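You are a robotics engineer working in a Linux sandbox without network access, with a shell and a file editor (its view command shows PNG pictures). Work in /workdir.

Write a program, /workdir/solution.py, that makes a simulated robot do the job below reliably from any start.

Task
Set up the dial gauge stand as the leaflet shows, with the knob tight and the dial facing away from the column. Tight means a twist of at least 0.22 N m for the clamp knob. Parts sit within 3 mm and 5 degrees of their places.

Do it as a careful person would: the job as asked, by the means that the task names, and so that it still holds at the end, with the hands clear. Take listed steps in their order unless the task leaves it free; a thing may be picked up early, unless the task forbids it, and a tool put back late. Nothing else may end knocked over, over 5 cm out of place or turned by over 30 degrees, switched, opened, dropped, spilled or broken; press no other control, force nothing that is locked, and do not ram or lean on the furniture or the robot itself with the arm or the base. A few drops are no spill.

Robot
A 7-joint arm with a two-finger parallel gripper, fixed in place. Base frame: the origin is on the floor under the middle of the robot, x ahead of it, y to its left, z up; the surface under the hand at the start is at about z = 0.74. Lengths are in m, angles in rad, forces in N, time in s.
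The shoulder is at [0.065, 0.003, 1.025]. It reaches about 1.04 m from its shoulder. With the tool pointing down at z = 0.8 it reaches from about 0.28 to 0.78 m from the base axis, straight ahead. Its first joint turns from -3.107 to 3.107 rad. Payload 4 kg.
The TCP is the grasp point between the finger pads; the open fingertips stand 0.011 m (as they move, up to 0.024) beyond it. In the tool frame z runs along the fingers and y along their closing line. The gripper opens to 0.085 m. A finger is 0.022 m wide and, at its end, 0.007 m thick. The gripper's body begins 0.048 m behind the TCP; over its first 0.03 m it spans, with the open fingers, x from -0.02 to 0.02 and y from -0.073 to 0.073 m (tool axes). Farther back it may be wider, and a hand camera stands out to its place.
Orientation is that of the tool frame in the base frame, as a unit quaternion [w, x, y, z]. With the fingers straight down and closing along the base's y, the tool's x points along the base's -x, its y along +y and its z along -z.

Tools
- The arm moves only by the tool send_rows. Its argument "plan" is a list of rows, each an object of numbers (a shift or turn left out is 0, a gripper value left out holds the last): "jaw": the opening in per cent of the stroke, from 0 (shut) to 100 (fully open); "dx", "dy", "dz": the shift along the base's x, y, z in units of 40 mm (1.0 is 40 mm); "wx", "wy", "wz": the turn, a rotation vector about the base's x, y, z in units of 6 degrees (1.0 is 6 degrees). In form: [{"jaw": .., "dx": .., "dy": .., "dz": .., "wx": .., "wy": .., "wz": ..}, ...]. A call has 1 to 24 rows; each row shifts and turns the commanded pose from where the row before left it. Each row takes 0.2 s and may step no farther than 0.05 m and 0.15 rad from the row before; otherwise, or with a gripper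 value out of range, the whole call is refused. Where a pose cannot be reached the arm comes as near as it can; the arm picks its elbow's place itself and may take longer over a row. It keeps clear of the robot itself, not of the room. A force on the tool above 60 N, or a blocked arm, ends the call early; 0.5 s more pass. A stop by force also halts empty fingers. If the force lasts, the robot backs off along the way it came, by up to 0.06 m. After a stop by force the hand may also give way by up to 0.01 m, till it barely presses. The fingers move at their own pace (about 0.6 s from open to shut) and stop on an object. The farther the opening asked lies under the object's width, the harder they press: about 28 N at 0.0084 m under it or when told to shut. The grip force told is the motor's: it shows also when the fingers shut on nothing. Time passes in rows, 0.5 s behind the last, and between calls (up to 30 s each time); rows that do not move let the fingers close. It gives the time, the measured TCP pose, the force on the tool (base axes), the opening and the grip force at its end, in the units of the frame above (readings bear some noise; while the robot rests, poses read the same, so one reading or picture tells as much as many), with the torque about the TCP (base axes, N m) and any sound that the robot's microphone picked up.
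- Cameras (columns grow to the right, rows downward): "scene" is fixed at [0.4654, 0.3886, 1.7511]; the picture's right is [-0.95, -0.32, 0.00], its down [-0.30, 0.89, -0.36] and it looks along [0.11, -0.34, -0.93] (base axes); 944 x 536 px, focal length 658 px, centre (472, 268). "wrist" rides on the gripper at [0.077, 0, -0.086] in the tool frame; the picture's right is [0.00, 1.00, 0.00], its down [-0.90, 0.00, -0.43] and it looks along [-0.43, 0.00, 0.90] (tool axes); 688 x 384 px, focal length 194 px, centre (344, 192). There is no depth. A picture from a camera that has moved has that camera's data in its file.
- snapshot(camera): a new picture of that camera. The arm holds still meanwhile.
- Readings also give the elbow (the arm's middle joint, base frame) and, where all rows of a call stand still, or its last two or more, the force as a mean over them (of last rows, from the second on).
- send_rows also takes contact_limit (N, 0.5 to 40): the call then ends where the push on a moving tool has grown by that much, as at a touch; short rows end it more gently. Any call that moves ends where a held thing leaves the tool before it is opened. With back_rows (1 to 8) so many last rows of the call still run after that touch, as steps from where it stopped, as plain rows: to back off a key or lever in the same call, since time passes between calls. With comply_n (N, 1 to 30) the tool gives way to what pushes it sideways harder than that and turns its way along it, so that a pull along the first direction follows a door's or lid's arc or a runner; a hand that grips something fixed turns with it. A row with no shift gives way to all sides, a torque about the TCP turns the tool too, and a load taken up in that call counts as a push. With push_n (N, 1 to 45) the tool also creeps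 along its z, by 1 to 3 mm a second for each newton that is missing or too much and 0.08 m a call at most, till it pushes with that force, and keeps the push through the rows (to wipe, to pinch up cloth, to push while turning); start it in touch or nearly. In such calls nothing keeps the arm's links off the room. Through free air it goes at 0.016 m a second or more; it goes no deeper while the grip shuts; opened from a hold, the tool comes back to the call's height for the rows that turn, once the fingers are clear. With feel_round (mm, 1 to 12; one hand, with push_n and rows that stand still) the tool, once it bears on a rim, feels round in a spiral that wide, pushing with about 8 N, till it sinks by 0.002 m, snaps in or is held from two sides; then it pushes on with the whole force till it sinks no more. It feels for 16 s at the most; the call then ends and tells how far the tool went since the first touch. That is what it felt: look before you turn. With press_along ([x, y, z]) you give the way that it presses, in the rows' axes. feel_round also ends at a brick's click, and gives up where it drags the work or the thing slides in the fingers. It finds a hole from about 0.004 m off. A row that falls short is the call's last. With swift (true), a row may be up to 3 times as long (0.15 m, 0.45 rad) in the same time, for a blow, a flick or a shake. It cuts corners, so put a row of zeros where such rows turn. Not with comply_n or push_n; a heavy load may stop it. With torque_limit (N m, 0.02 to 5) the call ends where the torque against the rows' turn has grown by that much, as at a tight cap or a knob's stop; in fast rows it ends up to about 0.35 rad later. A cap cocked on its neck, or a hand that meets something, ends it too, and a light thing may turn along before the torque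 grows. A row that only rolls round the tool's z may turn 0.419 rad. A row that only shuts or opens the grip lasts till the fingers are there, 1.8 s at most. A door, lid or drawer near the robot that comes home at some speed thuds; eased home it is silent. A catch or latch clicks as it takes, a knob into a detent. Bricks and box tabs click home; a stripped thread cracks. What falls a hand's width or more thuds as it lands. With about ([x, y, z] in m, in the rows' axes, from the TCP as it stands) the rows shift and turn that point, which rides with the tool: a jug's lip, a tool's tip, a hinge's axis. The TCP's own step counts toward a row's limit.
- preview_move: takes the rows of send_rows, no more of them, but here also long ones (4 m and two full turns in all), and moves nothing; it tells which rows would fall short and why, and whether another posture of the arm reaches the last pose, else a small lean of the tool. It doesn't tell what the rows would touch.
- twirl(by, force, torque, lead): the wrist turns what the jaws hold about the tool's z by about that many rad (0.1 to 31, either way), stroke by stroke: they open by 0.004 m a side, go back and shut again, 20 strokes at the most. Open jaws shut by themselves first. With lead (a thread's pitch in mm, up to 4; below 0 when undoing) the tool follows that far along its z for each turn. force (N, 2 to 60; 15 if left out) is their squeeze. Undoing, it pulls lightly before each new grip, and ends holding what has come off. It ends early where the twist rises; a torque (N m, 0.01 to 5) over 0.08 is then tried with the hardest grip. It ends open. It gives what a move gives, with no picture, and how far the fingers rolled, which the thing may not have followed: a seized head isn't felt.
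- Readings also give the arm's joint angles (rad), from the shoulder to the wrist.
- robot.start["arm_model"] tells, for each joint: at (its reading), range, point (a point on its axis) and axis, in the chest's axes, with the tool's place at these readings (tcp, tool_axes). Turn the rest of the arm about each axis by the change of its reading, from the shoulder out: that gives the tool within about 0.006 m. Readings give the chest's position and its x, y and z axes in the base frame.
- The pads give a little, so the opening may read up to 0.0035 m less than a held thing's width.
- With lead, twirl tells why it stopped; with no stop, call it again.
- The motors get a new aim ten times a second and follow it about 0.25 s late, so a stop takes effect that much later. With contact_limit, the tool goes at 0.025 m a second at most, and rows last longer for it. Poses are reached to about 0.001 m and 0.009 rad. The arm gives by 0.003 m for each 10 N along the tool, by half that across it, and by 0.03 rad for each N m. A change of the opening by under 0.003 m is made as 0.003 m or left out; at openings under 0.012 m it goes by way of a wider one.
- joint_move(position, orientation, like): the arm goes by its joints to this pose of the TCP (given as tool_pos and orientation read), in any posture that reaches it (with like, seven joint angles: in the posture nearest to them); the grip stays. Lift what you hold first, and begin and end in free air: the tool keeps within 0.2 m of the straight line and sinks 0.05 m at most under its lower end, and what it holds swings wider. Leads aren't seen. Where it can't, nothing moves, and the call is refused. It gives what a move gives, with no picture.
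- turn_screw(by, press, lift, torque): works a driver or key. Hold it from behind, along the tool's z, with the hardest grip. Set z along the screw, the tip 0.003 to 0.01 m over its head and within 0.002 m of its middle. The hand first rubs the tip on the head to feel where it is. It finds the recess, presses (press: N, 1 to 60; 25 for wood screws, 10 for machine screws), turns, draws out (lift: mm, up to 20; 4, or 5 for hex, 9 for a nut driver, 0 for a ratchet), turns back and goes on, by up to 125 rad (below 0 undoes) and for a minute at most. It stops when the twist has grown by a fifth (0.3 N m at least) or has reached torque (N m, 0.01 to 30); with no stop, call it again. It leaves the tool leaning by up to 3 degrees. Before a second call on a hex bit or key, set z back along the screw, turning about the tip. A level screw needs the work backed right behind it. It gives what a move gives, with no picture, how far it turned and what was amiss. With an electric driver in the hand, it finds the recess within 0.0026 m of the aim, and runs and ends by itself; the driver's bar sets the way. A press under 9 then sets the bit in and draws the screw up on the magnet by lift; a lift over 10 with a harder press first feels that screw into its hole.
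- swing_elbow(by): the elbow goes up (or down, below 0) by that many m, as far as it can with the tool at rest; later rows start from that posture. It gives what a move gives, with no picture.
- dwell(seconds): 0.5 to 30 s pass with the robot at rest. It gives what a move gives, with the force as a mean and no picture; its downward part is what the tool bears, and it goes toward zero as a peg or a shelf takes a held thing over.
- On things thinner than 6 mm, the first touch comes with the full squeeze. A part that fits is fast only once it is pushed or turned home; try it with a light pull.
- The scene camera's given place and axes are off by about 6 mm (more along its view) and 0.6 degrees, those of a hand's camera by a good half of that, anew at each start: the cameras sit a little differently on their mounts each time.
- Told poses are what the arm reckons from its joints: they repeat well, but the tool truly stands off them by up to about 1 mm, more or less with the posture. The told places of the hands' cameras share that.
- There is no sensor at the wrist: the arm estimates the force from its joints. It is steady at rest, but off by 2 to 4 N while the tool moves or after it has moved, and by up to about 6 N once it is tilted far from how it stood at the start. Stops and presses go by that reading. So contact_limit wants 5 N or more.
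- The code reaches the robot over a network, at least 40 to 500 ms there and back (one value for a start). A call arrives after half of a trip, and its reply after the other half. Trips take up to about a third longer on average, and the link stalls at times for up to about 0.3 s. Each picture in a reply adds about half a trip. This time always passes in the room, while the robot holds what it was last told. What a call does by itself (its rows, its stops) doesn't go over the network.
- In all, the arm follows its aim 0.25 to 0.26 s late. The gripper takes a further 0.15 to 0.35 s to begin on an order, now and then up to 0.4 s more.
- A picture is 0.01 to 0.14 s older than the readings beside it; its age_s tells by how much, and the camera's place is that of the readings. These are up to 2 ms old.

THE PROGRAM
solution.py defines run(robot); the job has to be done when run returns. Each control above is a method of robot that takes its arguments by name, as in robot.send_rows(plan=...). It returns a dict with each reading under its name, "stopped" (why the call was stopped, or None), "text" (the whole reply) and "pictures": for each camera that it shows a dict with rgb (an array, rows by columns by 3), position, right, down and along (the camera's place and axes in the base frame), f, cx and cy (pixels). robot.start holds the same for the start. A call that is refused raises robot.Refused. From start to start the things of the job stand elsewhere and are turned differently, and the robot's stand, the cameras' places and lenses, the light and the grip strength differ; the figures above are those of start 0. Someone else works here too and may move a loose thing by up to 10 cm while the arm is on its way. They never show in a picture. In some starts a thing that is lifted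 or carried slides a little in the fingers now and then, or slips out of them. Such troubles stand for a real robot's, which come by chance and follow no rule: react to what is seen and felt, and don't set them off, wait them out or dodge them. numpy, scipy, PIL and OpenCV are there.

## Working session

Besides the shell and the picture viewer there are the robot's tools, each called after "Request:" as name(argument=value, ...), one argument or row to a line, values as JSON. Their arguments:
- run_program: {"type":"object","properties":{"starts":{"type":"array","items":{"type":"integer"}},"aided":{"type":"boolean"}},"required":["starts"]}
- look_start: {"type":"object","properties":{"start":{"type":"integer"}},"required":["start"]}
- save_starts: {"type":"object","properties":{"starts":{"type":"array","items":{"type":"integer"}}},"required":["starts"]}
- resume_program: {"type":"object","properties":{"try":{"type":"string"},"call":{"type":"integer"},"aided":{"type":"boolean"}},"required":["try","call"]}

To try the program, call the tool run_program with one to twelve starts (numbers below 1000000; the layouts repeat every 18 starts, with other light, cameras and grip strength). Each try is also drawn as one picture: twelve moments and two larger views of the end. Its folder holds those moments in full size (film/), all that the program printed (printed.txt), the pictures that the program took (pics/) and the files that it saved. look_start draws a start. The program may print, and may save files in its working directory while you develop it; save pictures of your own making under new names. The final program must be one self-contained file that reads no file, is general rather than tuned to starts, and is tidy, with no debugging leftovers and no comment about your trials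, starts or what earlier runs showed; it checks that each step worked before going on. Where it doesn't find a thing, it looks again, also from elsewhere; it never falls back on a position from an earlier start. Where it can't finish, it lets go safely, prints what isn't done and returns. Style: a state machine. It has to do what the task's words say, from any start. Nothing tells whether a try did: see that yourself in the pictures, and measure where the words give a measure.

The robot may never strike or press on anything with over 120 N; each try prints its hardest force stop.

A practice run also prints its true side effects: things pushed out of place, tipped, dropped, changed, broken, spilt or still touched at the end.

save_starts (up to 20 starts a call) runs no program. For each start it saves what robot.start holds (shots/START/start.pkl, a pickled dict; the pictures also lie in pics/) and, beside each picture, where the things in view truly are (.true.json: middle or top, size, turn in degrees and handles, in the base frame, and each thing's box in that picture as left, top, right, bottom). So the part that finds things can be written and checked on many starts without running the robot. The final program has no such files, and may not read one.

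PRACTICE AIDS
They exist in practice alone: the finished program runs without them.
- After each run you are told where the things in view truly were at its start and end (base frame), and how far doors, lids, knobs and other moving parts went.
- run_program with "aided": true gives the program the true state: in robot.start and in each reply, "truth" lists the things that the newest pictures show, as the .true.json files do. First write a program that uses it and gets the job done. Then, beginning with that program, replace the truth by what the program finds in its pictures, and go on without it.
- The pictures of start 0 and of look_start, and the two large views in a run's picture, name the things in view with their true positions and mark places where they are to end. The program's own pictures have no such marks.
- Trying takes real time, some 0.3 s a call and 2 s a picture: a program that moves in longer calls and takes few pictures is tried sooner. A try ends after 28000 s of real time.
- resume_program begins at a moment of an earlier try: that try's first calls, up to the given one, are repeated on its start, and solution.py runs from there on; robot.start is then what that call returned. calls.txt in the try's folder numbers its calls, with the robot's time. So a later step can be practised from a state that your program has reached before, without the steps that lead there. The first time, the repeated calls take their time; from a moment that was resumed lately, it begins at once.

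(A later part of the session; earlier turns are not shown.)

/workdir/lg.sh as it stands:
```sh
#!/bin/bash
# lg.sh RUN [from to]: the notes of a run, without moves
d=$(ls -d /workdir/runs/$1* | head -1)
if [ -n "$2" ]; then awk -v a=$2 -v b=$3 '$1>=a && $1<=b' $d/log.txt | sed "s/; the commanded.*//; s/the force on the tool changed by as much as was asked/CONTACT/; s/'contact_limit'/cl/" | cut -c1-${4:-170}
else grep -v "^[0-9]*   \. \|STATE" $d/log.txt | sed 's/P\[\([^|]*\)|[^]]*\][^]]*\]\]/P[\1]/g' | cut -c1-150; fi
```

```bash
cd /workdir; ./lg.sh 023_start54 | cut -c1-220 | head -200; ls runs/023_start54 | head -30
```

```text
9 base 0.6849 P[0.6858 0.0877 0.7400]
27 calibrated 0.7674 P[0.6851 0.0896 0.7402] [-0.88  0.39  3.72 -0.61 -4.55  4.35] [0.7461 0.2641 0.5645 0.2551]
27 sight flanged bush 0.5463 P[0.6633 -0.1191 0.7822] [0 0.5463]
27 sight gauge rest 0.9854 P[0.6787 -0.1446 0.7402] [0.9854]
27 sight gauge bracket 0.9363 P[0.6637 0.2337 0.7402] [0.9363]
27 sight dial gauge 0.7141 P[0.7932 -0.0857 0.7402] [0.7141]
27 sight clamp knob 0.8634 P[0.5037 -0.0321 0.7402] [0.8634]
27 sight height sleeve 0.9126 P[0.5992 -0.0474 0.7402] [0.9126]
27 sight grooved anvil 0.9655 P[0.4556 0.2261 0.7402] [0.9655]
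27 sight setting cylinder 0.9662 P[0.6597 0.3837 0.7402] [0.9662]
27 plan fit 0.07566 P[0.4556 0.2261 0.7652] P[0.6531 0.0896 0.8052]
31 hover 0.7049 0.1046 [-0.01  0.1   0.  ] 0
35 grasped 0.7844 0.0436 [-0.38  0.23 -0.16] [-0.06  0.22 -0.13]
40 held 0.7623 0.7734 0.3805 [0.29 0.02 0.24] [0. 0. 0.]
40 stand 0.634 [-0.21  0.12  0.  ] 0.0258
40 align [ 0.08 -0.04 24.  ] [-0.   -0.   -0.01]
42 seating -0.09966 [ 0.1 -0.2  1.3] [0.19 0.01 -0.06]
42 seated -0.09966 [ 0.1 -0.2  1.3]
45 stand 0.6883 [-0.09 -0.01  0.  ] 0.02075
45 on seat grooved anvil 0.9524 [0.   0.   0.19] [0. 0. 0.]
45 plan fit 0.3849 P[0.6573 0.3824 0.7706] P[0.6503 0.0896 0.8246]
50 hover 0.7976 0.4582 [-0.42  0.19  0.  ] 0
54 grasped 0.8966 0.0248 [0.42 0.22 0.29] [0.08 0.12 0.04]
59 held 0.8364 0.8 1.401 [ 0.47 -0.09  1.32] [0. 0. 0.]
59 stand 0.6464 [-0.22  0.1   0.  ] 0.05891
59 align [ 0.09 -0.03 16.  ] [ 0.    0.   -0.02]
61 seating 0.2079 [ 0.5 -1.6  1.7] [0.26 0.01 -0.03]
61 seated 0.2079 [ 0.5 -1.6  1.7]
64 stand 0.702 [-0.01  0.03  0.  ] -0.01945
64 on seat setting cylinder 0.7333 [0.44 0.16 0.  ] [0. 0. 0.]
64 plan fit 0.02224 P[0.5992 -0.0474 0.7882] P[0.7129 0.0898 0.8282]
69 hover 0.9043 0.2412 [-0.17  0.17  0.  ] 0
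73 grasped 0.7518 0.032 [-0.13  0.5   1.02] [0. 0. 0.]
78 held 0.9428 0.9428 0.05069 [ 0.02 -0.01 -0.05] [0. 0. 0.]
78 stand 0.7329 [0.31 0.13 0.  ] -0.2868
78 align [-0.13  0.   89.  ] [0.   0.   0.11]
82 seating 0.2004 [-0.7 -0.7  1.1] [0.04 0.11 -0.14]
82 seated 0.2004 [-0.7 -0.7  1.1]
85 stand 0.8073 [ 0.14 -0.12  0.  ] 0.1096
85 on seat height sleeve 0.9286 [ 0.    0.   -0.19] [0. 0. 0.]
85 plan fit 0.2241 P[0.6649 0.2416 0.7672] P[0.7051 0.0897 0.8592]
90 hover 0.9056 0.6336 [0.02 0.63 0.  ] -0.01862
94 grasped 0.8301 0.036 [0.09 0.13 0.86] [-0.01 -0.16  0.07]
99 held 0.8383 0.8394 0.9638 [-0.63 -0.31  0.54] [-0.   -0.12  0.  ]
99 stand 0.7805 [-0.1   0.14  0.  ] -0.2325
99 align [ 0.04 -0.01 37.  ] [-0.    0.    0.09]
102 seating -0.2019 [-0.5 -0.7  2.6] [0.08 0.11 -0.09]
102 seated -0.2019 [-0.5 -0.7  2.6]
105 stand 0.6556 [-0.03 -0.11  0.  ] -0.001373
105 on seat gauge bracket 0.8058 [ 0.32 -0.04  0.75] [ 0.   -1.69 -0.31]
105 plan fit 0.1256 P[0.5037 -0.0321 0.7702] P[0.7130 0.0897 0.8842]
110 hover 0.7902 0.2961 [-0.29  0.06  0.  ] 0
114 grasped 0.7241 0.0356 [-0.35  0.19  0.75] [0.   0.   0.23]
119 held 0.8988 0.9127 0.588 [ 0.41 -0.23  0.36] [0. 0. 0.]
119 stand 0.7119 [-0.02  0.14  0.  ] -0.1738
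119 align [ 0.01 -0.02 23.  ] [0.   0.   0.07]
121 seating 0.3008 [-3.7  1.   4.6] [-0.12 0.2 0]
121 seated 0.3008 [-3.7  1.   4.6]
122 twirl 15.36 None
123 twirl 12.57 None
124 twirl 5.411 the twist at the wrist rose to the torque asked for
125 twirl 0.035 the twist at the wrist rose to the torque asked for
128 stand 0.7408 [0.17 0.61 0.  ] -0.1102
128 on seat clamp knob 0.848 [0.   0.   0.23] [0. 0. 0.]
128 plan fit 0.02211 P[0.6633 -0.1191 0.8289] P[0.6531 0.0901 0.8809]
133 hover 0.7059 0.5297 [-0.05  0.53  0.  ] 0
137 grasped 0.7308 0.0212 [-0.24 -0.25 -0.43] [ 0.21 -0.14  0.06]
142 held 0.86 0.8606 1.301 [-0.73 -0.07 -1.08] [0. 0. 0.]
142 stand 0.85 [-0.26 -0.02  0.  ] 0.2676
142 bracket 0.9068 [0.   0.05 0.  ] -0.2135
142 align [ 0.1  -0.21 36.  ] [ 0.   -0.    0.11]
145 seating -0.5998 [-1.9 -1.4  4.7] [0.15 -0.08 -0.16]
145 seated -0.5998 [-1.9 -1.4  4.7]
148 stand 0.8283 [ 0.01 -0.19  0.  ] 0.1271
148 bracket 0.7368 [-0.   -0.09  0.  ] -0.4451
148 on seat flanged bush 0.8571 [ 0.    0.   -1.18] [0. 0. 0.]
148 plan fit 3.113 P[0.7863 -0.0925 0.7670] P[0.6357 0.0836 0.9010]
153 hover 0.8903 0.9863 [-0.15  0.78  0.  ] 0.313
153 dial 0.9999 29.73 6.363
157 grasped 0.8367 0.0553 [-0.64  0.4   1.05] [ 0.01 -0.15 -0.06]
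162 held 0.8328 0.7645 2.308 [ 0.59 -0.6   0.55] [-0.66 -0.73 -0.76]
162 stand 0.7606 [ 0.77 -0.25  0.  ] 0.03513
162 align [ 0.28 -0.62 64.68] [-0.66 -0.73 -0.77]
166 seating 0.9869 [-1.3 -0.8  5.1] [0.23 -0.51 -0.12]
166 seated 0.9869 [-1.3 -0.8  5.1]
169 on seat dial gauge 0.9206 [-0.03 -0.72  0.34] [ 0.    0.   -4.11]
175 on seat dial gauge 0.4097 [-1.98  6.05  1.24] [ 0.    0.   37.08]
175 sight dial gauge 0.4097 P[0.6608 0.0962 0.8954] [0 0 0 0 0 0 0.4097]
179 on seat dial gauge 0.3881 [-1.78  5.78 -0.66] [ 0.    0.   35.19]
179 sight dial gauge 0.3881 P[0.6610 0.0959 0.8935] [0 0 0 0 0 0 0.3881]
179   askew 1.455 0.7613 -4.355 P[0.6588 0.0981 0.8938]
179   askew 1.471 0.7765 -6.064 P[0.6589 0.0981 0.8939]
179   askew 1.455 0.804 -7.552 P[0.6589 0.0981 0.8938]
179   askew 1.391 0.8196 -8.017 P[0.6589 0.0981 0.8939]
179   askew 1.461 0.7739 -4.587 P[0.6588 0.0981 0.8938]
179   askew 1.455 0.8029 -7.577 P[0.6589 0.0981 0.8938]
179   askew 1.385 0.7977 -9.64 P[0.6590 0.0981 0.8939]
179   askew 1.313 0.8114 -9.094 P[0.6589 0.0981 0.8938]
179 dial -0.2521 4.383 2.891
179 plan park 3.698 P[0.6437 0.0782 0.9025] P[0.5043 0.2475 0.7652]
183 hover 0.6841 0.6457 [ 0.44 -0.42  0.  ] -0.2961
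183 dial 0.5545 42.2 9.055
187 grasped 0.6926 0.0553 [-0.3   0.58  0.66] [ 0.21 -0.06  0.05]
200 on seat dial gauge 0 [0. 0. 0.] [0. 0. 0.]
200 sight dial gauge 0.7651 P[0.4997 0.2407 0.7402] [0.7651 0 0.4313 0.1834 0]
200 dial 0.9331 25.53 7.707
200 plan fit 1.623 P[0.4997 0.2407 0.7635] P[0.6394 0.0903 0.8942]
204 hover 0.808 1.699 [-0.14 -0.52  0.  ] -1.306
204 dial 0.8676 24.9 6.474
208 grasped 0.7808 0.056 [0.16 0.21 0.26] [ 0.2  -0.16 -0.26]
213 held 0.742 0.708 0.758 [ 0.15 -0.52  0.48] [ 0.06 -0.06  0.  ]
213 stand 0.8235 [-0.71 -0.08  0.  ] 0.3513
213 align [ 0.28  0.09 64.  ] [-0.   -0.   -0.14]
217 seating -0.833 [ 1.2 -0.9  1.1] [0.11 -0.42 -0.23]
217 seated -0.833 [ 1.2 -0.9  1.1]
220 on seat dial gauge 0.7566 [0.   0.02 0.21] [0.   0.   0.09]
223 on seat dial gauge 0.7573 [0.   0.09 0.19] [0.   0.   0.54]
223 dial 0.6904 33.22 7.839
223 cpu 70.95
calls.txt
film
film.png
log.txt
ov
pics
printed.txt
rec.pkl
solution.py
```

View /workdir/runs/023_start54/film.png

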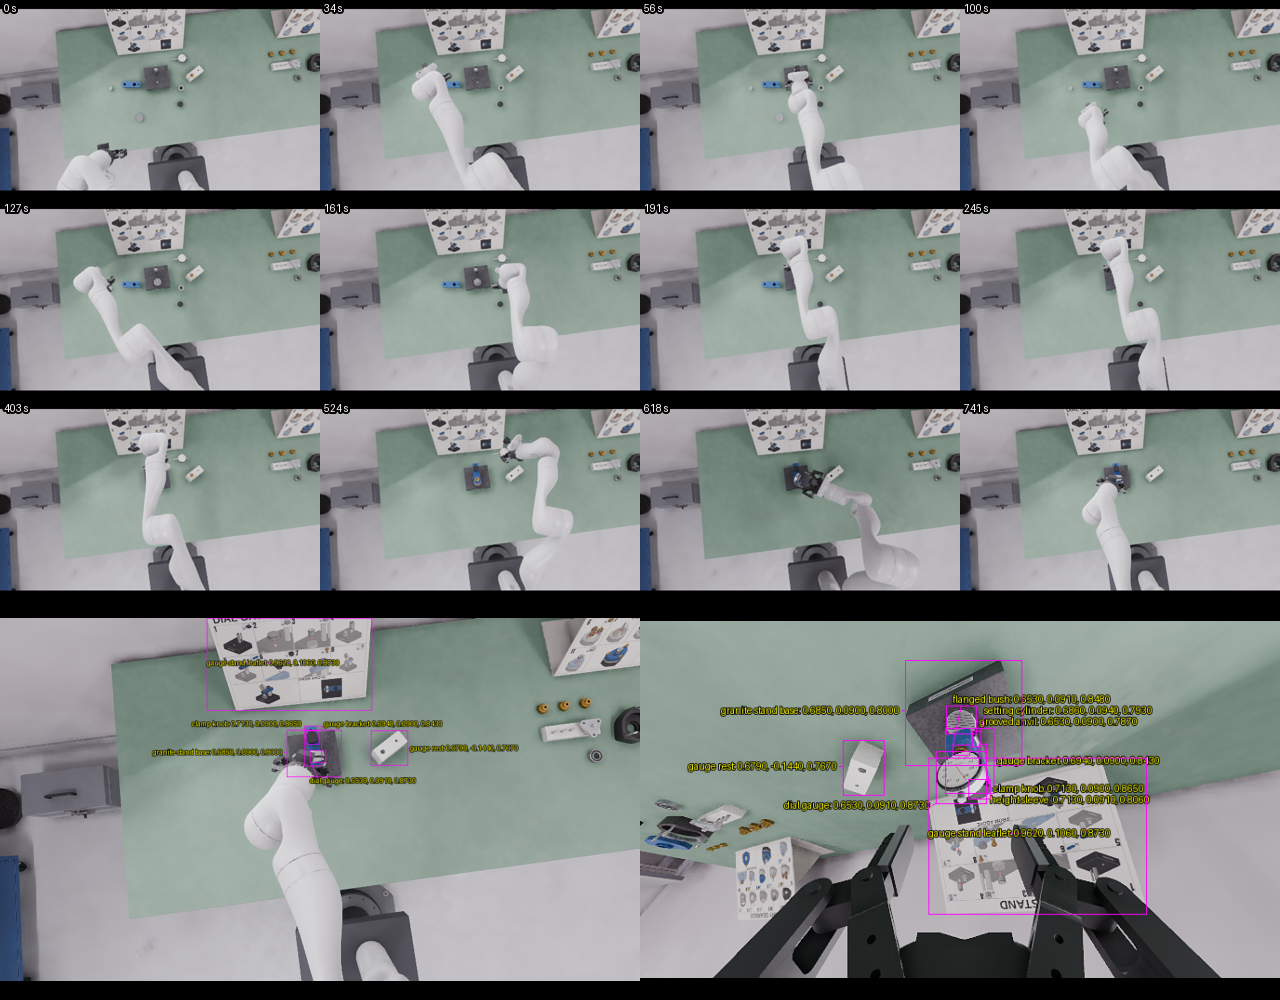

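```bash
cd /workdir; cat src/f_job.py
```

```text
# ---------------------------------------------------------------------------- the job

State = Enum("State", "SURVEY CALIBRATE CHOOSE SEARCH INSPECT VERIFY APPROACH PUSH GRASP CARRY PARK ALIGN SEAT "
                      "TIGHTEN RELEASE CHECK RECOVER FINISH GIVE_UP END")
MOST_VISITS = {State.SURVEY: 3, State.SEARCH: 3, State.RECOVER: 8, State.INSPECT: 24}   # for each part; else 16
NEAR_LOOKS = [(0.47, 0.62, 0.3), (0.47, 0, 0.3), (0.47, -0.55, 0.3), (0.6, 0, 0.7)]     # distance, bearing, lean
FAR_LOOKS = [(0.70, -0.36, 0.3), (0.68, 0.03, 0.3), (0.70, 0.42, 0.3)]
SIDES = [(1.5, 0), (-1.5, 0), (0, 0.1), (0.7, 0.6), (-0.7, 0.6), (2.5, 0), (-2.5, 0), (0, 0.6), (0, 1)]   # yaw, lean
FRONTS = [(2.6, -0.5), (-2.6, -0.5), (0, 1.2), (0, 0.8), (0, 0.5)]                      # the same, to see the front
NOOKS = [(BASE, (-0.02, 0, 0.06)), (REST, (0, 0, 0.04)), (LEAFLET, (-0.04, 0.13, 0.04)), (LEAFLET, (-0.04, -0.13, 0.04))]
WORK_AREA = np.array([0.65, 0.05, 0]), 0.6                                              # middle, radius
LOOSE = [BUSH, REST, BRACKET, GAUGE, KNOB, SLEEVE, ANVIL, CYLINDER]                     # the plainest last
BUSH_IN_REST = 0.042
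WIDE_OPEN = 0.085
TWIST = 0.35                # N m, half as much again as a tight knob needs
THREAD_PITCH = 1.25         # mm


class Setback(Exception):
    """A step did not work; resume is the state to go on from, once the hand is empty."""

    def __init__(self, text, resume=State.INSPECT):
        super().__init__(text)
        self.resume = resume


class Job:
    """The state machine. Each state is the method of its name and returns the next state."""

    def __init__(self, robot):
        self.arm = Arm(robot)
        self.bench = Bench(self.arm)
        self.places = self.bench.places
        self.views = []             # the latest views of the whole bench
        self.part = None            # the part whose turn it is
        self.spot = None            # where to look for it
        self.spots = []             # where to look next if it is not there
        self.fall = None            # where it was missed from the fingers
        self.plan = None            # how it is taken, and where to
        self.offset = None          # that goal in the frame of its seat, None for a goal on the bench
        self.held = None            # its pose in the tool frame, while the fingers hold it
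        self.outline = None         # its edges as they looked when it was taken
        self.doubtful = False       # whether it did not look as expected from just before it
        self.tight = False
        self.setback = None         # the last setback
        self.resume = None          # the state to go on from when a part has been put back

    def run(self):
        state, visits = State.SURVEY, Counter()
        while state is not State.END:
            visits[state, self.part] += 1
            if visits[state, self.part] > MOST_VISITS.get(state, 16):
                state = State.GIVE_UP
            note("STATE", state.name, self.part and self.part.name)
            try:
                state = getattr(self, state.name.lower())()
            except (Setback, self.arm.robot.Refused) as trouble:
                note("SETBACK", trouble)
                self.setback = trouble if isinstance(trouble, Setback) else Setback(str(trouble), State.SURVEY)
                state = State.END if state is State.GIVE_UP else State.RECOVER

    # -- moving

    def travel(self, goal):
        """Go to goal, clear of everything known; tell whether there is a way."""
        arm, skin = self.arm, hand_skin(self.arm.opening)
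        if self.held:
            skin = np.vstack([skin, self.held(self.part.skin)])
        route = self.bench.route(goal, skin, self.part if self.held else None)
        if not route:
            return False
        out, into = route
        if ((norm(out.p - arm.aim.p) > 0.005 and not arm.move(out)) or not arm.swing(into)
                or (norm(goal.p - into.p) > 0.005 and not arm.move(goal, contact_limit=10))):
            raise Setback("the arm was stopped on its way")
        return True

    def holds_part(self):
        return abs(self.arm.opening - self.plan.grip.width) < 0.005 and self.arm.reading["finger_force"] > 5

    def check_hold(self):
        if not self.holds_part():
            raise Setback("it is not in the fingers")

    def goal(self):
        return self.bench.seat(self.part) * self.offset if self.offset else self.plan.goal

    # -- looking

    def look_from(self, poses):
        skin = hand_skin(self.arm.opening)
        return [self.arm.look() for pose in poses if self.bench.is_free(pose, skin) and self.travel(pose)]

    def look_around(self, looks):
        return self.look_from(Pose(turn(bearing * Z) @ [distance, 0, self.bench.level + 0.23], hand_axes(bearing, lean))
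                              for distance, bearing, lean in looks)

    def stands_for(self, point, sides):
        """Poses from which to look at the point: one for each side that has room, unhindered ones first."""
        poses, skin, solids = [], hand_skin(self.arm.opening), self.bench.solids(self.part)
        for yaw, lean in sides:
            axes = hand_axes(np.arctan2(point[1], point[0]) + yaw, lean)
            tools = [Pose(point - distance * axes[:, 2], axes) for distance in (0.1, 0.13, 0.17, 0.22)]
            poses += [tool for tool in tools if self.bench.is_free(tool, skin)][:1]
        return sorted(poses, key=lambda tool: any(solid.hides(tool(CAMERA_ON_TOOL), point) for solid in solids))

    def on_seat(self, part, views):
        """How well the views show the part on or near its seat, and its pose there."""
        seat = self.goal() if part is GAUGE and self.offset else self.bench.seat(part)
        others, frame = self.bench.solids(part), Pose(seat(part.holds[0]))
        shifts, heights = span(0 if part.entry else 0.004, 0.001), np.arange(0, min(part.entry, 0.025) + 1e-6, 0.001)
        yaw = {GAUGE: 0.6, BRACKET: 0.1}.get(part, 0)
        views = closest_views(views, seat.p, 2)
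        pose = best_match(views, part, seat, grid(shifts, shifts, heights, [0], [0], span(yaw, 0.04)), frame, others)
        spread = [0, 0, 0.002, 0, 0.02 * (part is BRACKET), 0.1 * yaw] if part.entry else [0.002, 0.002, 0, 0, 0, 0]
        pose, share = fit(views, part, pose, spread, frame, others, reaches=(3, 2, 1.5, 1.5))
        note("on seat", part.name, share, (pose.p - seat.p) * 1000, np.degrees(turn_vector(pose.R @ seat.R.T)))
        return share, pose

    def sighting(self, thing, views, centre, radius):
        """The likeliest pose of the thing around centre, after its merit.

        The part whose turn it is may have fallen, so it is sought in every way and on every top.
        """
        if not views:
            return 0.0, None
        bench, fallen = self.bench, thing is self.part
        grounds = [(bench.solids(thing), bench.patch(centre, radius))]
        for host in (BASE, REST):
            if fallen and host in self.places and norm((self.places[host].p - centre)[:2]) < radius + 0.1:
                top, *others = host.placed(self.places[host])
                grounds.append((others + bench.solids(thing, host), top))
        ways = list(itertools.product(thing.restings if fallen else thing.restings[:1], grounds))
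        if thing is BUSH:
            ways.append((Pose(), (bench.solids(BUSH, REST), bench.patch(centre, radius, BUSH_IN_REST, "white"))))
        sightings = [Pattern(thing, resting).search(views, *ground) for resting, ground in ways]
        if fallen:
            sightings.append(self.on_seat(thing, views))
        note("sight", thing.name, *best_of(sightings), [each[0] for each in sightings])
        return best_of(sightings)

    def find(self, thing, views, centre, radius, least):
        """Look for the thing around centre and enter its place; tell whether it was found."""
        merit, pose = self.sighting(thing, views, centre, radius)
        if merit > least:
            draw("find", closest_views(views, pose.p, 1)[0], [(thing, pose)])
            self.places[thing] = pose
        return merit > least

    def find_others(self, views, centre, radius):
        """Enter the places of the other things around centre that are new or have moved."""
        for thing in LOOSE:
            pose = self.places.get(thing)
            if thing is self.part or thing in self.bench.seated():
                continue
            if not pose:
                near_bush = thing is REST and BUSH in self.places
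                self.find(thing, views, *((self.places[BUSH].p, 0.05) if near_bush else (centre, radius)), 0.25)
            elif norm((pose.p - centre)[:2]) < radius:
                seen, share = follow(views, thing, pose, self.bench.solids(thing))
                if share > 0.55:
                    self.places[thing] = seen
                else:
                    self.find(thing, views, centre, radius, 0.55)

    def follow_stand(self, view):
        """Keep up with the base, which stands loose, and with the bracket, which has some play on it."""
        bench, old = self.bench, self.places[BASE]
        others = bench.solids(self.part, *bench.seated())
        others += self.part.placed(view.tool * self.held if self.held else self.places[self.part])
        new, share = fit([view], bench.stand(), old, [0.002, 0.002, 0, 0, 0, 0.02], blockers=others)
        note("stand", share, (new.p - old.p) * 1000, np.degrees(turn_vector(new.R @ old.R.T)[2]))
        if share < 0.3:
            raise Setback("the base is not where it was", State.SURVEY)
        step = np.r_[new.p - old.p, turn_vector(new.R @ old.R.T)]
        pushed = norm(step[:3]) > 0.002 and share > 0.5 and tilt(view.tool, -1) < 0.9
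        bench.move_stand(old.nudged(step * (1 if pushed else 0.4), Pose(old.p)))
        if self.tight and self.part is BUSH:
            seat = bench.seat(BRACKET)
            self.places[BRACKET], share = fit([view], BRACKET, seat, [0, 0.0003, 0, 0, 0, 0.01], Pose(seat.p, seat.R),
                                              others + bench.solids(BRACKET, BUSH), reaches=(3, 2, 1.5))
            note("bracket", share, (self.places[BRACKET].p - seat.p) * 1000, np.degrees(turn_vector(self.places[BRACKET].R @ seat.R.T)[2]))

    def follow_held(self, view):
        """Keep up with the held part, which may slide, tip or roll between the pads."""
        part, pose = self.part, view.tool * self.held
        hold = min(part.holds, key=lambda each: norm(self.held(each)))
        closing, axis = view.tool.R[:, 1], pose.R[:, 2]
        axes = np.array([np.cross(closing, axis), closing, axis]).T
        tip, roll = 0.2 * bool(part.period), 0.3 * (part is GAUGE)
        shifts, seen = span(0.009, 0.001), pose
        for steps in (grid(shifts, [0], shifts, [0], span(tip, 0.05), [0]),
                      grid([0], [0], [0], [0], span(tip / 2, 0.02), span(roll, 0.015))):
            seen = best_match([view], self.outline, seen, steps, Pose(seen(hold), axes))
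        frame = Pose(seen(hold), axes)
        seen, share = fit([view], self.outline, seen, [0.002, 0.0005, 0.002, 0, 0.15 * tip, 0.1 * roll], frame,
                          reaches=(3, 2, 1.5, 1.5))
        _, unmoved = fit([view], self.outline, pose, [0.0005, 0.0005, 0.0005, 0, 0, 0], frame, reaches=(1.5,))
        slide = norm(seen(part.skin) - pose(part.skin)).max()
        note("held", share, unmoved, slide * 1000, (seen(hold) - pose(hold)) * 1000, np.degrees(turn_vector(seen.R @ pose.R.T)))
        if slide > 0.0015 and share > max(0.45, unmoved + (0.03 if roll else 0.1)):
            self.held = view.tool.inverse() * seen
        elif unmoved < 0.3:
            raise Setback("it has shifted in the fingers")

    # -- the states

    def survey(self):
        """Look over the whole bench and find the base."""
        bench = self.bench
        self.arm.grip(WIDE_OPEN)
        self.views = self.look_around(NEAR_LOOKS)
        merit, base = Pattern(bench.stand(), Pose()).search(self.views, [], bench.patch(*WORK_AREA))
        note("base", merit, base)
        if merit > 0.2:
            bench.move_stand(base)
            self.note_leaflet()
        self.views += self.look_around(FAR_LOOKS) if BASE in self.places else []
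        if merit <= 0.2:
            raise Setback("the base is not in sight", State.SURVEY)
        return State.CALIBRATE

    def note_leaflet(self):
        leaflet = find_leaflet(self.views, self.bench.level, self.places[BASE].p)
        if leaflet:
            self.places[LEAFLET] = leaflet

    def calibrate(self):
        """Learn how the camera sits on its mount from the base, seen from several sides; find the parts."""
        bench, stand = self.bench, self.bench.stand()
        middle = self.places[BASE]((stand.skin[:, 2].max() - 0.04) * Z)
        axes = [hand_axes(*way) for way in ((1.5, 0.5), (1.5, 0), (0, 0), (0, 0.5), (-1.5, 0), (-1.5, 0.5))]
        views = self.look_from(Pose(middle - 0.09 * each[:, 2], each) for each in axes)
        self.views += views
        base, _ = fit(self.views, stand, self.places[BASE], [0.01, 0.01, 0.01, 0, 0, 0.05],
                      reaches=(12, 10, 8, 6, 4, 3), mount_spread=[0.004] * 3 + [0.008] * 3)
        turns = [fit(views or self.views, stand, base * Pose(R=turn(quarter * np.pi / 2 * Z)),
                     [0.001, 0.001, 0, 0, 0, 0.01], reaches=(3, 2)) for quarter in range(4)]
        base, share = fit(self.views, stand, max(turns, key=lambda entry: entry[1])[0],
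                          [0.003, 0.003, 0.003, 0, 0, 0.02], mount_spread=[0.002] * 3 + [0.006] * 3)
        note("calibrated", share, base, self.arm.mount * 1000, [each[1] for each in turns])
        if share < 0.3:
            raise Setback("the base does not look as it should", State.SURVEY)
        bench.move_stand(base)
        bench.level = base.p[2]
        self.note_leaflet()
        if self.part and not self.find(self.part, self.views, *WORK_AREA, 0.25):
            self.places.pop(self.part, None)
        self.find_others(self.views, *WORK_AREA)
        return State.CHOOSE

    def left_to_do(self):
        return [part for part in PARTS if part not in self.bench.seated() or (part is KNOB and not self.tight)]

    def choose(self):
        """Take the next part in the leaflet's order."""
        if not self.left_to_do():
            return State.FINISH
        if self.fall is not None and CYLINDER in self.bench.seated():
            if min(norm((each - self.places[CYLINDER].p)[:2]) for each in (self.fall, self.spot)) < 0.12:
                return State.VERIFY
        self.part, self.fall = self.left_to_do()[0], None
        return State.APPROACH if self.part in self.places else State.SEARCH

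    def search(self):
        """Look for the part all over the bench, and list the spots that deserve a closer look."""
        self.arm.grip(WIDE_OPEN)
        self.views = self.look_around(NEAR_LOOKS + FAR_LOOKS)
        merit, pose = self.sighting(self.part, self.views, *WORK_AREA)
        self.spots = [pose(self.part.middle)] if merit > 0.25 else []
        self.spots += [self.places[thing](point) for thing, point in NOOKS if thing in self.places]
        self.spot = self.spots.pop(0)
        return State.INSPECT

    def inspect(self):
        """Look closely at the spot where the part may be, from more sides as long as doubt remains."""
        bench, part = self.bench, self.part
        self.arm.grip(WIDE_OPEN)
        stands, views = self.stands_for(self.spot, SIDES), []
        self.places.pop(part, None)
        for count, least in ((2, 0.6), (4, 0.55), (6, 0.35))[2 * self.doubtful:]:
            views += self.look_from(stands[len(views):count])
            merit, pose = self.sighting(part, views, self.spot, 0.17)
            if merit < (0.75 if self.doubtful else 0.55) and len(views) > 3:
                other, askew = search_askew(views, part, bench.solids(), bench.level, self.spot, 0.15)
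                if other > merit:
                    merit, pose = other, pose if pose and part.lies_alike(pose, askew) else askew
            if merit > least:
                last, self.spot = self.spot, pose(part.middle)
                if norm((self.spot - last)[:2]) > (0.1 if merit > 0.7 else 0.05):
                    return State.INSPECT
                if part is GAUGE and shows_other_side(closest_views(views, self.spot, 1)[0], pose):
                    pose = pose * GAUGE.restings[1]
                draw("find", closest_views(views, pose.p, 1)[0], [(part, pose)])
                self.places[part], self.spots = pose, []
                self.find_others(views, self.spot, 0.12)
                return State.CHOOSE
        if not self.spots:
            return State.SEARCH
        self.spot = self.spots.pop(0)
        return State.INSPECT

    def verify(self):
        """After a fall near the stand, go and see whether the cylinder, which nothing holds, is still in place."""
        self.part, self.fall = CYLINDER, None
        self.spot = self.places[CYLINDER](CYLINDER.middle)
        if not any(self.travel(pose) for pose in self.stands_for(self.spot, FRONTS)):
            raise Setback("there is no clear way to it")
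        return State.CHECK

    def approach(self):
        """Plan the grip, go before it and make sure that the part still lies there."""
        bench, part, pose = self.bench, self.part, self.places[self.part]
        self.spot = pose(part.middle)
        fitting = bench.plan_fitting(part, pose)
        self.plan = fitting or bench.plan_parking(part, pose, bench.free_spot(part, pose, self.views))
        if not self.plan:
            return State.PUSH
        self.offset = fitting and bench.seat(part).inverse() * fitting.goal
        pose = self.places[part] = self.plan.pose
        note("plan", "fit" if fitting else "park", self.plan.cost, pose * self.plan.grip, self.plan.goal * self.plan.grip)
        self.arm.grip(self.plan.grip.width + GAP)
        if not self.travel(bench.hover(part, pose, self.plan.grip)):
            raise Setback("there is no clear way to it")
        view = self.arm.look()
        seen, share = follow([view], part, pose, bench.solids(part))
        moved = norm(seen(part.skin) - pose(part.skin)).max()
        draw("hover", view, [(part, seen)])
        note("hover", share, moved * 1000, (seen.p - pose.p) * 1000, np.degrees(turn_vector(seen.R @ pose.R.T)[2]))
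        if share < 0.42:                    # unless a long second look has just borne it out
            self.doubtful = not self.doubtful
            return State.INSPECT if self.doubtful else State.GRASP
        self.doubtful = False
        if part is GAUGE and shows_other_side(view, seen):
            self.places[part] = seen * GAUGE.restings[1]
            return State.APPROACH
        self.places[part] = seen
        return State.GRASP if moved < 0.005 else State.APPROACH

    def push(self):
        """Push a part that the fingers cannot take where it lies out into the open."""
        arm, push = self.arm, self.bench.plan_push(self.part, self.places[self.part])
        if not push:
            raise Setback("there is no way to take it")
        tool, stroke = push
        note("push", tool, stroke * 1000)
        arm.grip(0)
        if not self.travel(tool):
            raise Setback("there is no clear way to it")
        arm.shift(stroke, step=0.003, contact_limit=10)
        self.spot = self.spot + (arm.aim.p - tool.p)
        arm.move(tool, step=0.008)
        self.places.pop(self.part)
        self.look_around(NEAR_LOOKS[1:2])
        return State.INSPECT

    def grasp(self):
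        """Take the part, see how it sits in the fingers and lift it."""
        arm, part, pose = self.arm, self.part, self.places[self.part]
        hover = self.bench.hover(part, pose, self.plan.grip)
        arm.move(hover)
        if not arm.move(pose * self.plan.grip, step=0.003, contact_limit=8):
            arm.move(hover, step=0.008)
            raise Setback("the fingers met something")
        arm.grip(0)
        self.held = self.plan.grip.inverse()
        self.check_hold()
        view, others = arm.look(), self.bench.solids(part)
        pose, share = fit([view], part, pose, [0.002, 0.002, 0, 0, 0, 0.05 * part.shows_yaw(pose)], blockers=others)
        draw("grasp", view, [(part, pose)])
        note("grasped", share, arm.opening, ((arm.tool.inverse() * pose).p - self.held.p) * 1000, np.degrees(turn_vector(pose.R @ (arm.tool * self.held).R.T)))
        self.places[part], self.held = pose, arm.tool.inverse() * pose
        self.outline = Outline(view, part, pose, others) if share > 0.4 else part
        if self.offset and self.bench.in_guide(part, pose):
            if part.period:
                arm.move(arm.aim.turned(turn_vector(self.goal().R @ pose.R.T) * Z, pose(part.holds[0])), step=0.002)
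            return State.SEAT
        arm.shift(self.bench.way_off(part, pose, 0.025), step=0.008)
        self.check_hold()
        return State.CARRY

    def carry(self):
        off = self.bench.way_off(self.part, self.goal(), self.part.entry + 0.016 if self.offset else 0.02)
        if not self.travel(self.arm.eased(self.goal().shifted(off) * self.held.inverse())):
            raise Setback("there is no clear way with it")
        self.check_hold()
        return State.ALIGN if self.offset else State.PARK

    def park(self):
        """Set the part down."""
        self.arm.shift(-0.028 * Z, step=0.0012, contact_limit=6)
        self.places[self.part] = self.goal()
        return State.RELEASE

    def align(self):
        """Bring the part straight above its seat."""
        arm, part = self.arm, self.part
        for _ in range(3):
            view = arm.look()
            self.follow_held(view)
            self.follow_stand(view)
            draw("align", view, [(part, view.tool * self.held), (self.bench.stand(), self.places[BASE])])
            now, goal = arm.aim * self.held, self.goal()
            note("align", (now.p - goal.p) * 1000, np.degrees(turn_vector(now.R @ goal.R.T)))
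            spin = turn_vector(goal.R @ now.R.T) if part.period else np.cross(now.R[:, 2], Z)
            tool = arm.aim.turned(spin, now.p).shifted(goal.p + (part.entry + 0.007 if part.entry else 0.004) * Z - now.p)
            far = norm((tool.p - arm.aim.p)[:2]) > 0.002
            arm.move(tool, step=0.003, contact_limit=8)
            self.check_hold()
            if not far:
                break
        return State.SEAT

    def seat(self):
        """Lower the part till it is home: lightly, then firmly, then feeling round for its guide."""
        arm, part = self.arm, self.part
        home = self.goal().p[2] + (part.entry - 0.0005) * (part is KNOB)

        def left():
            return (arm.tool * self.held).p[2] - home

        def lower(to, **options):
            arm.move(arm.tool.shifted((to - left()) * Z), **options)

        beyond = 0.004 if self.offset.p[2] < 0.001 else 0
        arm.shift(-(left() + beyond) * Z, step=0.0012, contact_limit=7)
        for feel in (0, 3, 6):
            self.check_hold()
            note("seating", left() * 1000, arm.force, arm.reading["moment"])
            if left() < (0.005 if feel or not part.entry else 0.002):
                break
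            if part is GAUGE and (feel or left() > part.entry - 0.005):
                break                       # a push from the side would turn it in the fingers
            if feel and part.entry:
                arm.do("send_rows", plan=[{"dz": 0}] * 6, push_n=12, feel_round=feel, press_along=[0, 0, -1])
                arm.aim = arm.tool
            lower(-1.5 * beyond, step=0.001, contact_limit=16)
        self.check_hold()
        note("seated", left() * 1000, arm.force)
        if left() > 0.006:
            raise Setback("it does not go home")
        self.places[part] = self.goal()
        return State.TIGHTEN if part is KNOB else State.RELEASE

    def tighten(self):
        """Screw the knob down till it resists the twist twice running, the second time at once."""
        arm, resisted = self.arm, False
        for _ in range(5):
            arm.do("twirl", by=18, force=20, torque=TWIST, lead=THREAD_PITCH)
            resists = "torque asked for" in (arm.reading["stopped"] or "")
            note("twirl", arm.reading["fingers rolled"], arm.reading["stopped"])
            self.tight = resisted and resists and arm.reading["fingers rolled"] < 1.5
            if self.tight or (arm.reading["stopped"] and not resists):
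                break
            resisted = resists
        arm.aim = arm.tool
        return State.RELEASE

    def release(self):
        """Let go and draw the fingers back."""
        arm, part = self.arm, self.part
        arm.grip(self.plan.grip.width + GAP)
        pose, grip, self.held = arm.tool * self.held, Grip(self.held.inverse(), self.plan.grip.width), None
        self.spot = pose(part.middle)
        arm.move(self.bench.hover(part, pose, grip), step=0.008)
        resume, self.resume = self.resume, None
        return resume or (State.CHECK if self.offset else State.INSPECT)

    def check(self):
        """See whether the part sits in its place."""
        part, view = self.part, self.arm.look()
        if part is not GAUGE:
            self.follow_stand(view)
        share, pose = self.on_seat(part, [view])
        draw("check", view, [(part, pose), (BASE, self.places[BASE])])
        self.places[part] = pose
        if share < 0.45 or part not in self.bench.seated():
            return State.INSPECT
        self.places[part] = self.bench.seat(part) if part.entry else pose
        return State.CHOOSE

    def recover(self):
        """After a setback: put a held part back where it came from, or note where it fell."""
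        arm, part = self.arm, self.part
        arm.aim = arm.tool
        if self.held and self.holds_part():
            if self.bench.in_guide(part, self.plan.pose):
                return State.RELEASE
            low = (arm.tool * self.held).p[2] - self.bench.seat(part).p[2]
            arm.shift(np.clip(part.entry + 0.016 - low, 0.005, 0.09) * Z, step=0.004, contact_limit=15)
            self.offset, self.resume = None, State.SURVEY
            self.plan = self.plan._replace(goal=self.plan.pose)
            return State.CARRY
        if self.held:
            self.fall = self.spot = np.r_[(arm.tool * self.held)(part.middle)[:2], self.bench.level + 0.045]
            self.places.pop(part, None)
            self.held = self.resume = None
            arm.grip(self.plan.grip.width + GAP)
            arm.shift(-0.02 * arm.tool.R[:, 2], step=0.008)
        return self.setback.resume if self.spot is not None and part else State.SURVEY

    def finish(self):
        """Draw the hand clear and make sure from there that the dial still faces the right way."""
        self.spot = self.places[GAUGE](GAUGE.middle)
        if not any(self.travel(pose) for pose in self.stands_for(self.spot + 0.02 * Z, FRONTS)):
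            raise Setback("there is no clear way back")
        view = self.arm.look()
        share, pose = self.on_seat(GAUGE, [view])
        draw("finish", view, [(GAUGE, pose), (BASE, self.places[BASE])])
        self.places[GAUGE] = pose * GAUGE.restings[1] if shows_other_side(view, pose) else pose
        if share < 0.35 or self.left_to_do():
            return State.INSPECT if share < 0.35 else State.CHOOSE
        print("The stand is set up.")
        return State.END

    def give_up(self):
        """Say what is not done, set down what is held and draw the hand clear."""
        arm = self.arm
        print(f"Not done: {', '.join(part.name for part in self.left_to_do()) or 'the last look'}."
              f" Last trouble: {self.setback or 'it was not found in place'}.")
        arm.aim = arm.tool
        if self.held and self.holds_part():
            arm.shift((self.bench.level - (arm.tool * self.held)(self.part.skin)[:, 2].min() - 0.005) * Z,
                      step=0.002, contact_limit=6)
            arm.grip(self.plan.grip.width + GAP)
            arm.shift(-0.04 * arm.tool.R[:, 2], step=0.008)
        self.held = None
        self.look_around(NEAR_LOOKS[1:2])
        return State.END


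def run(robot):
    Job(robot).run()
```

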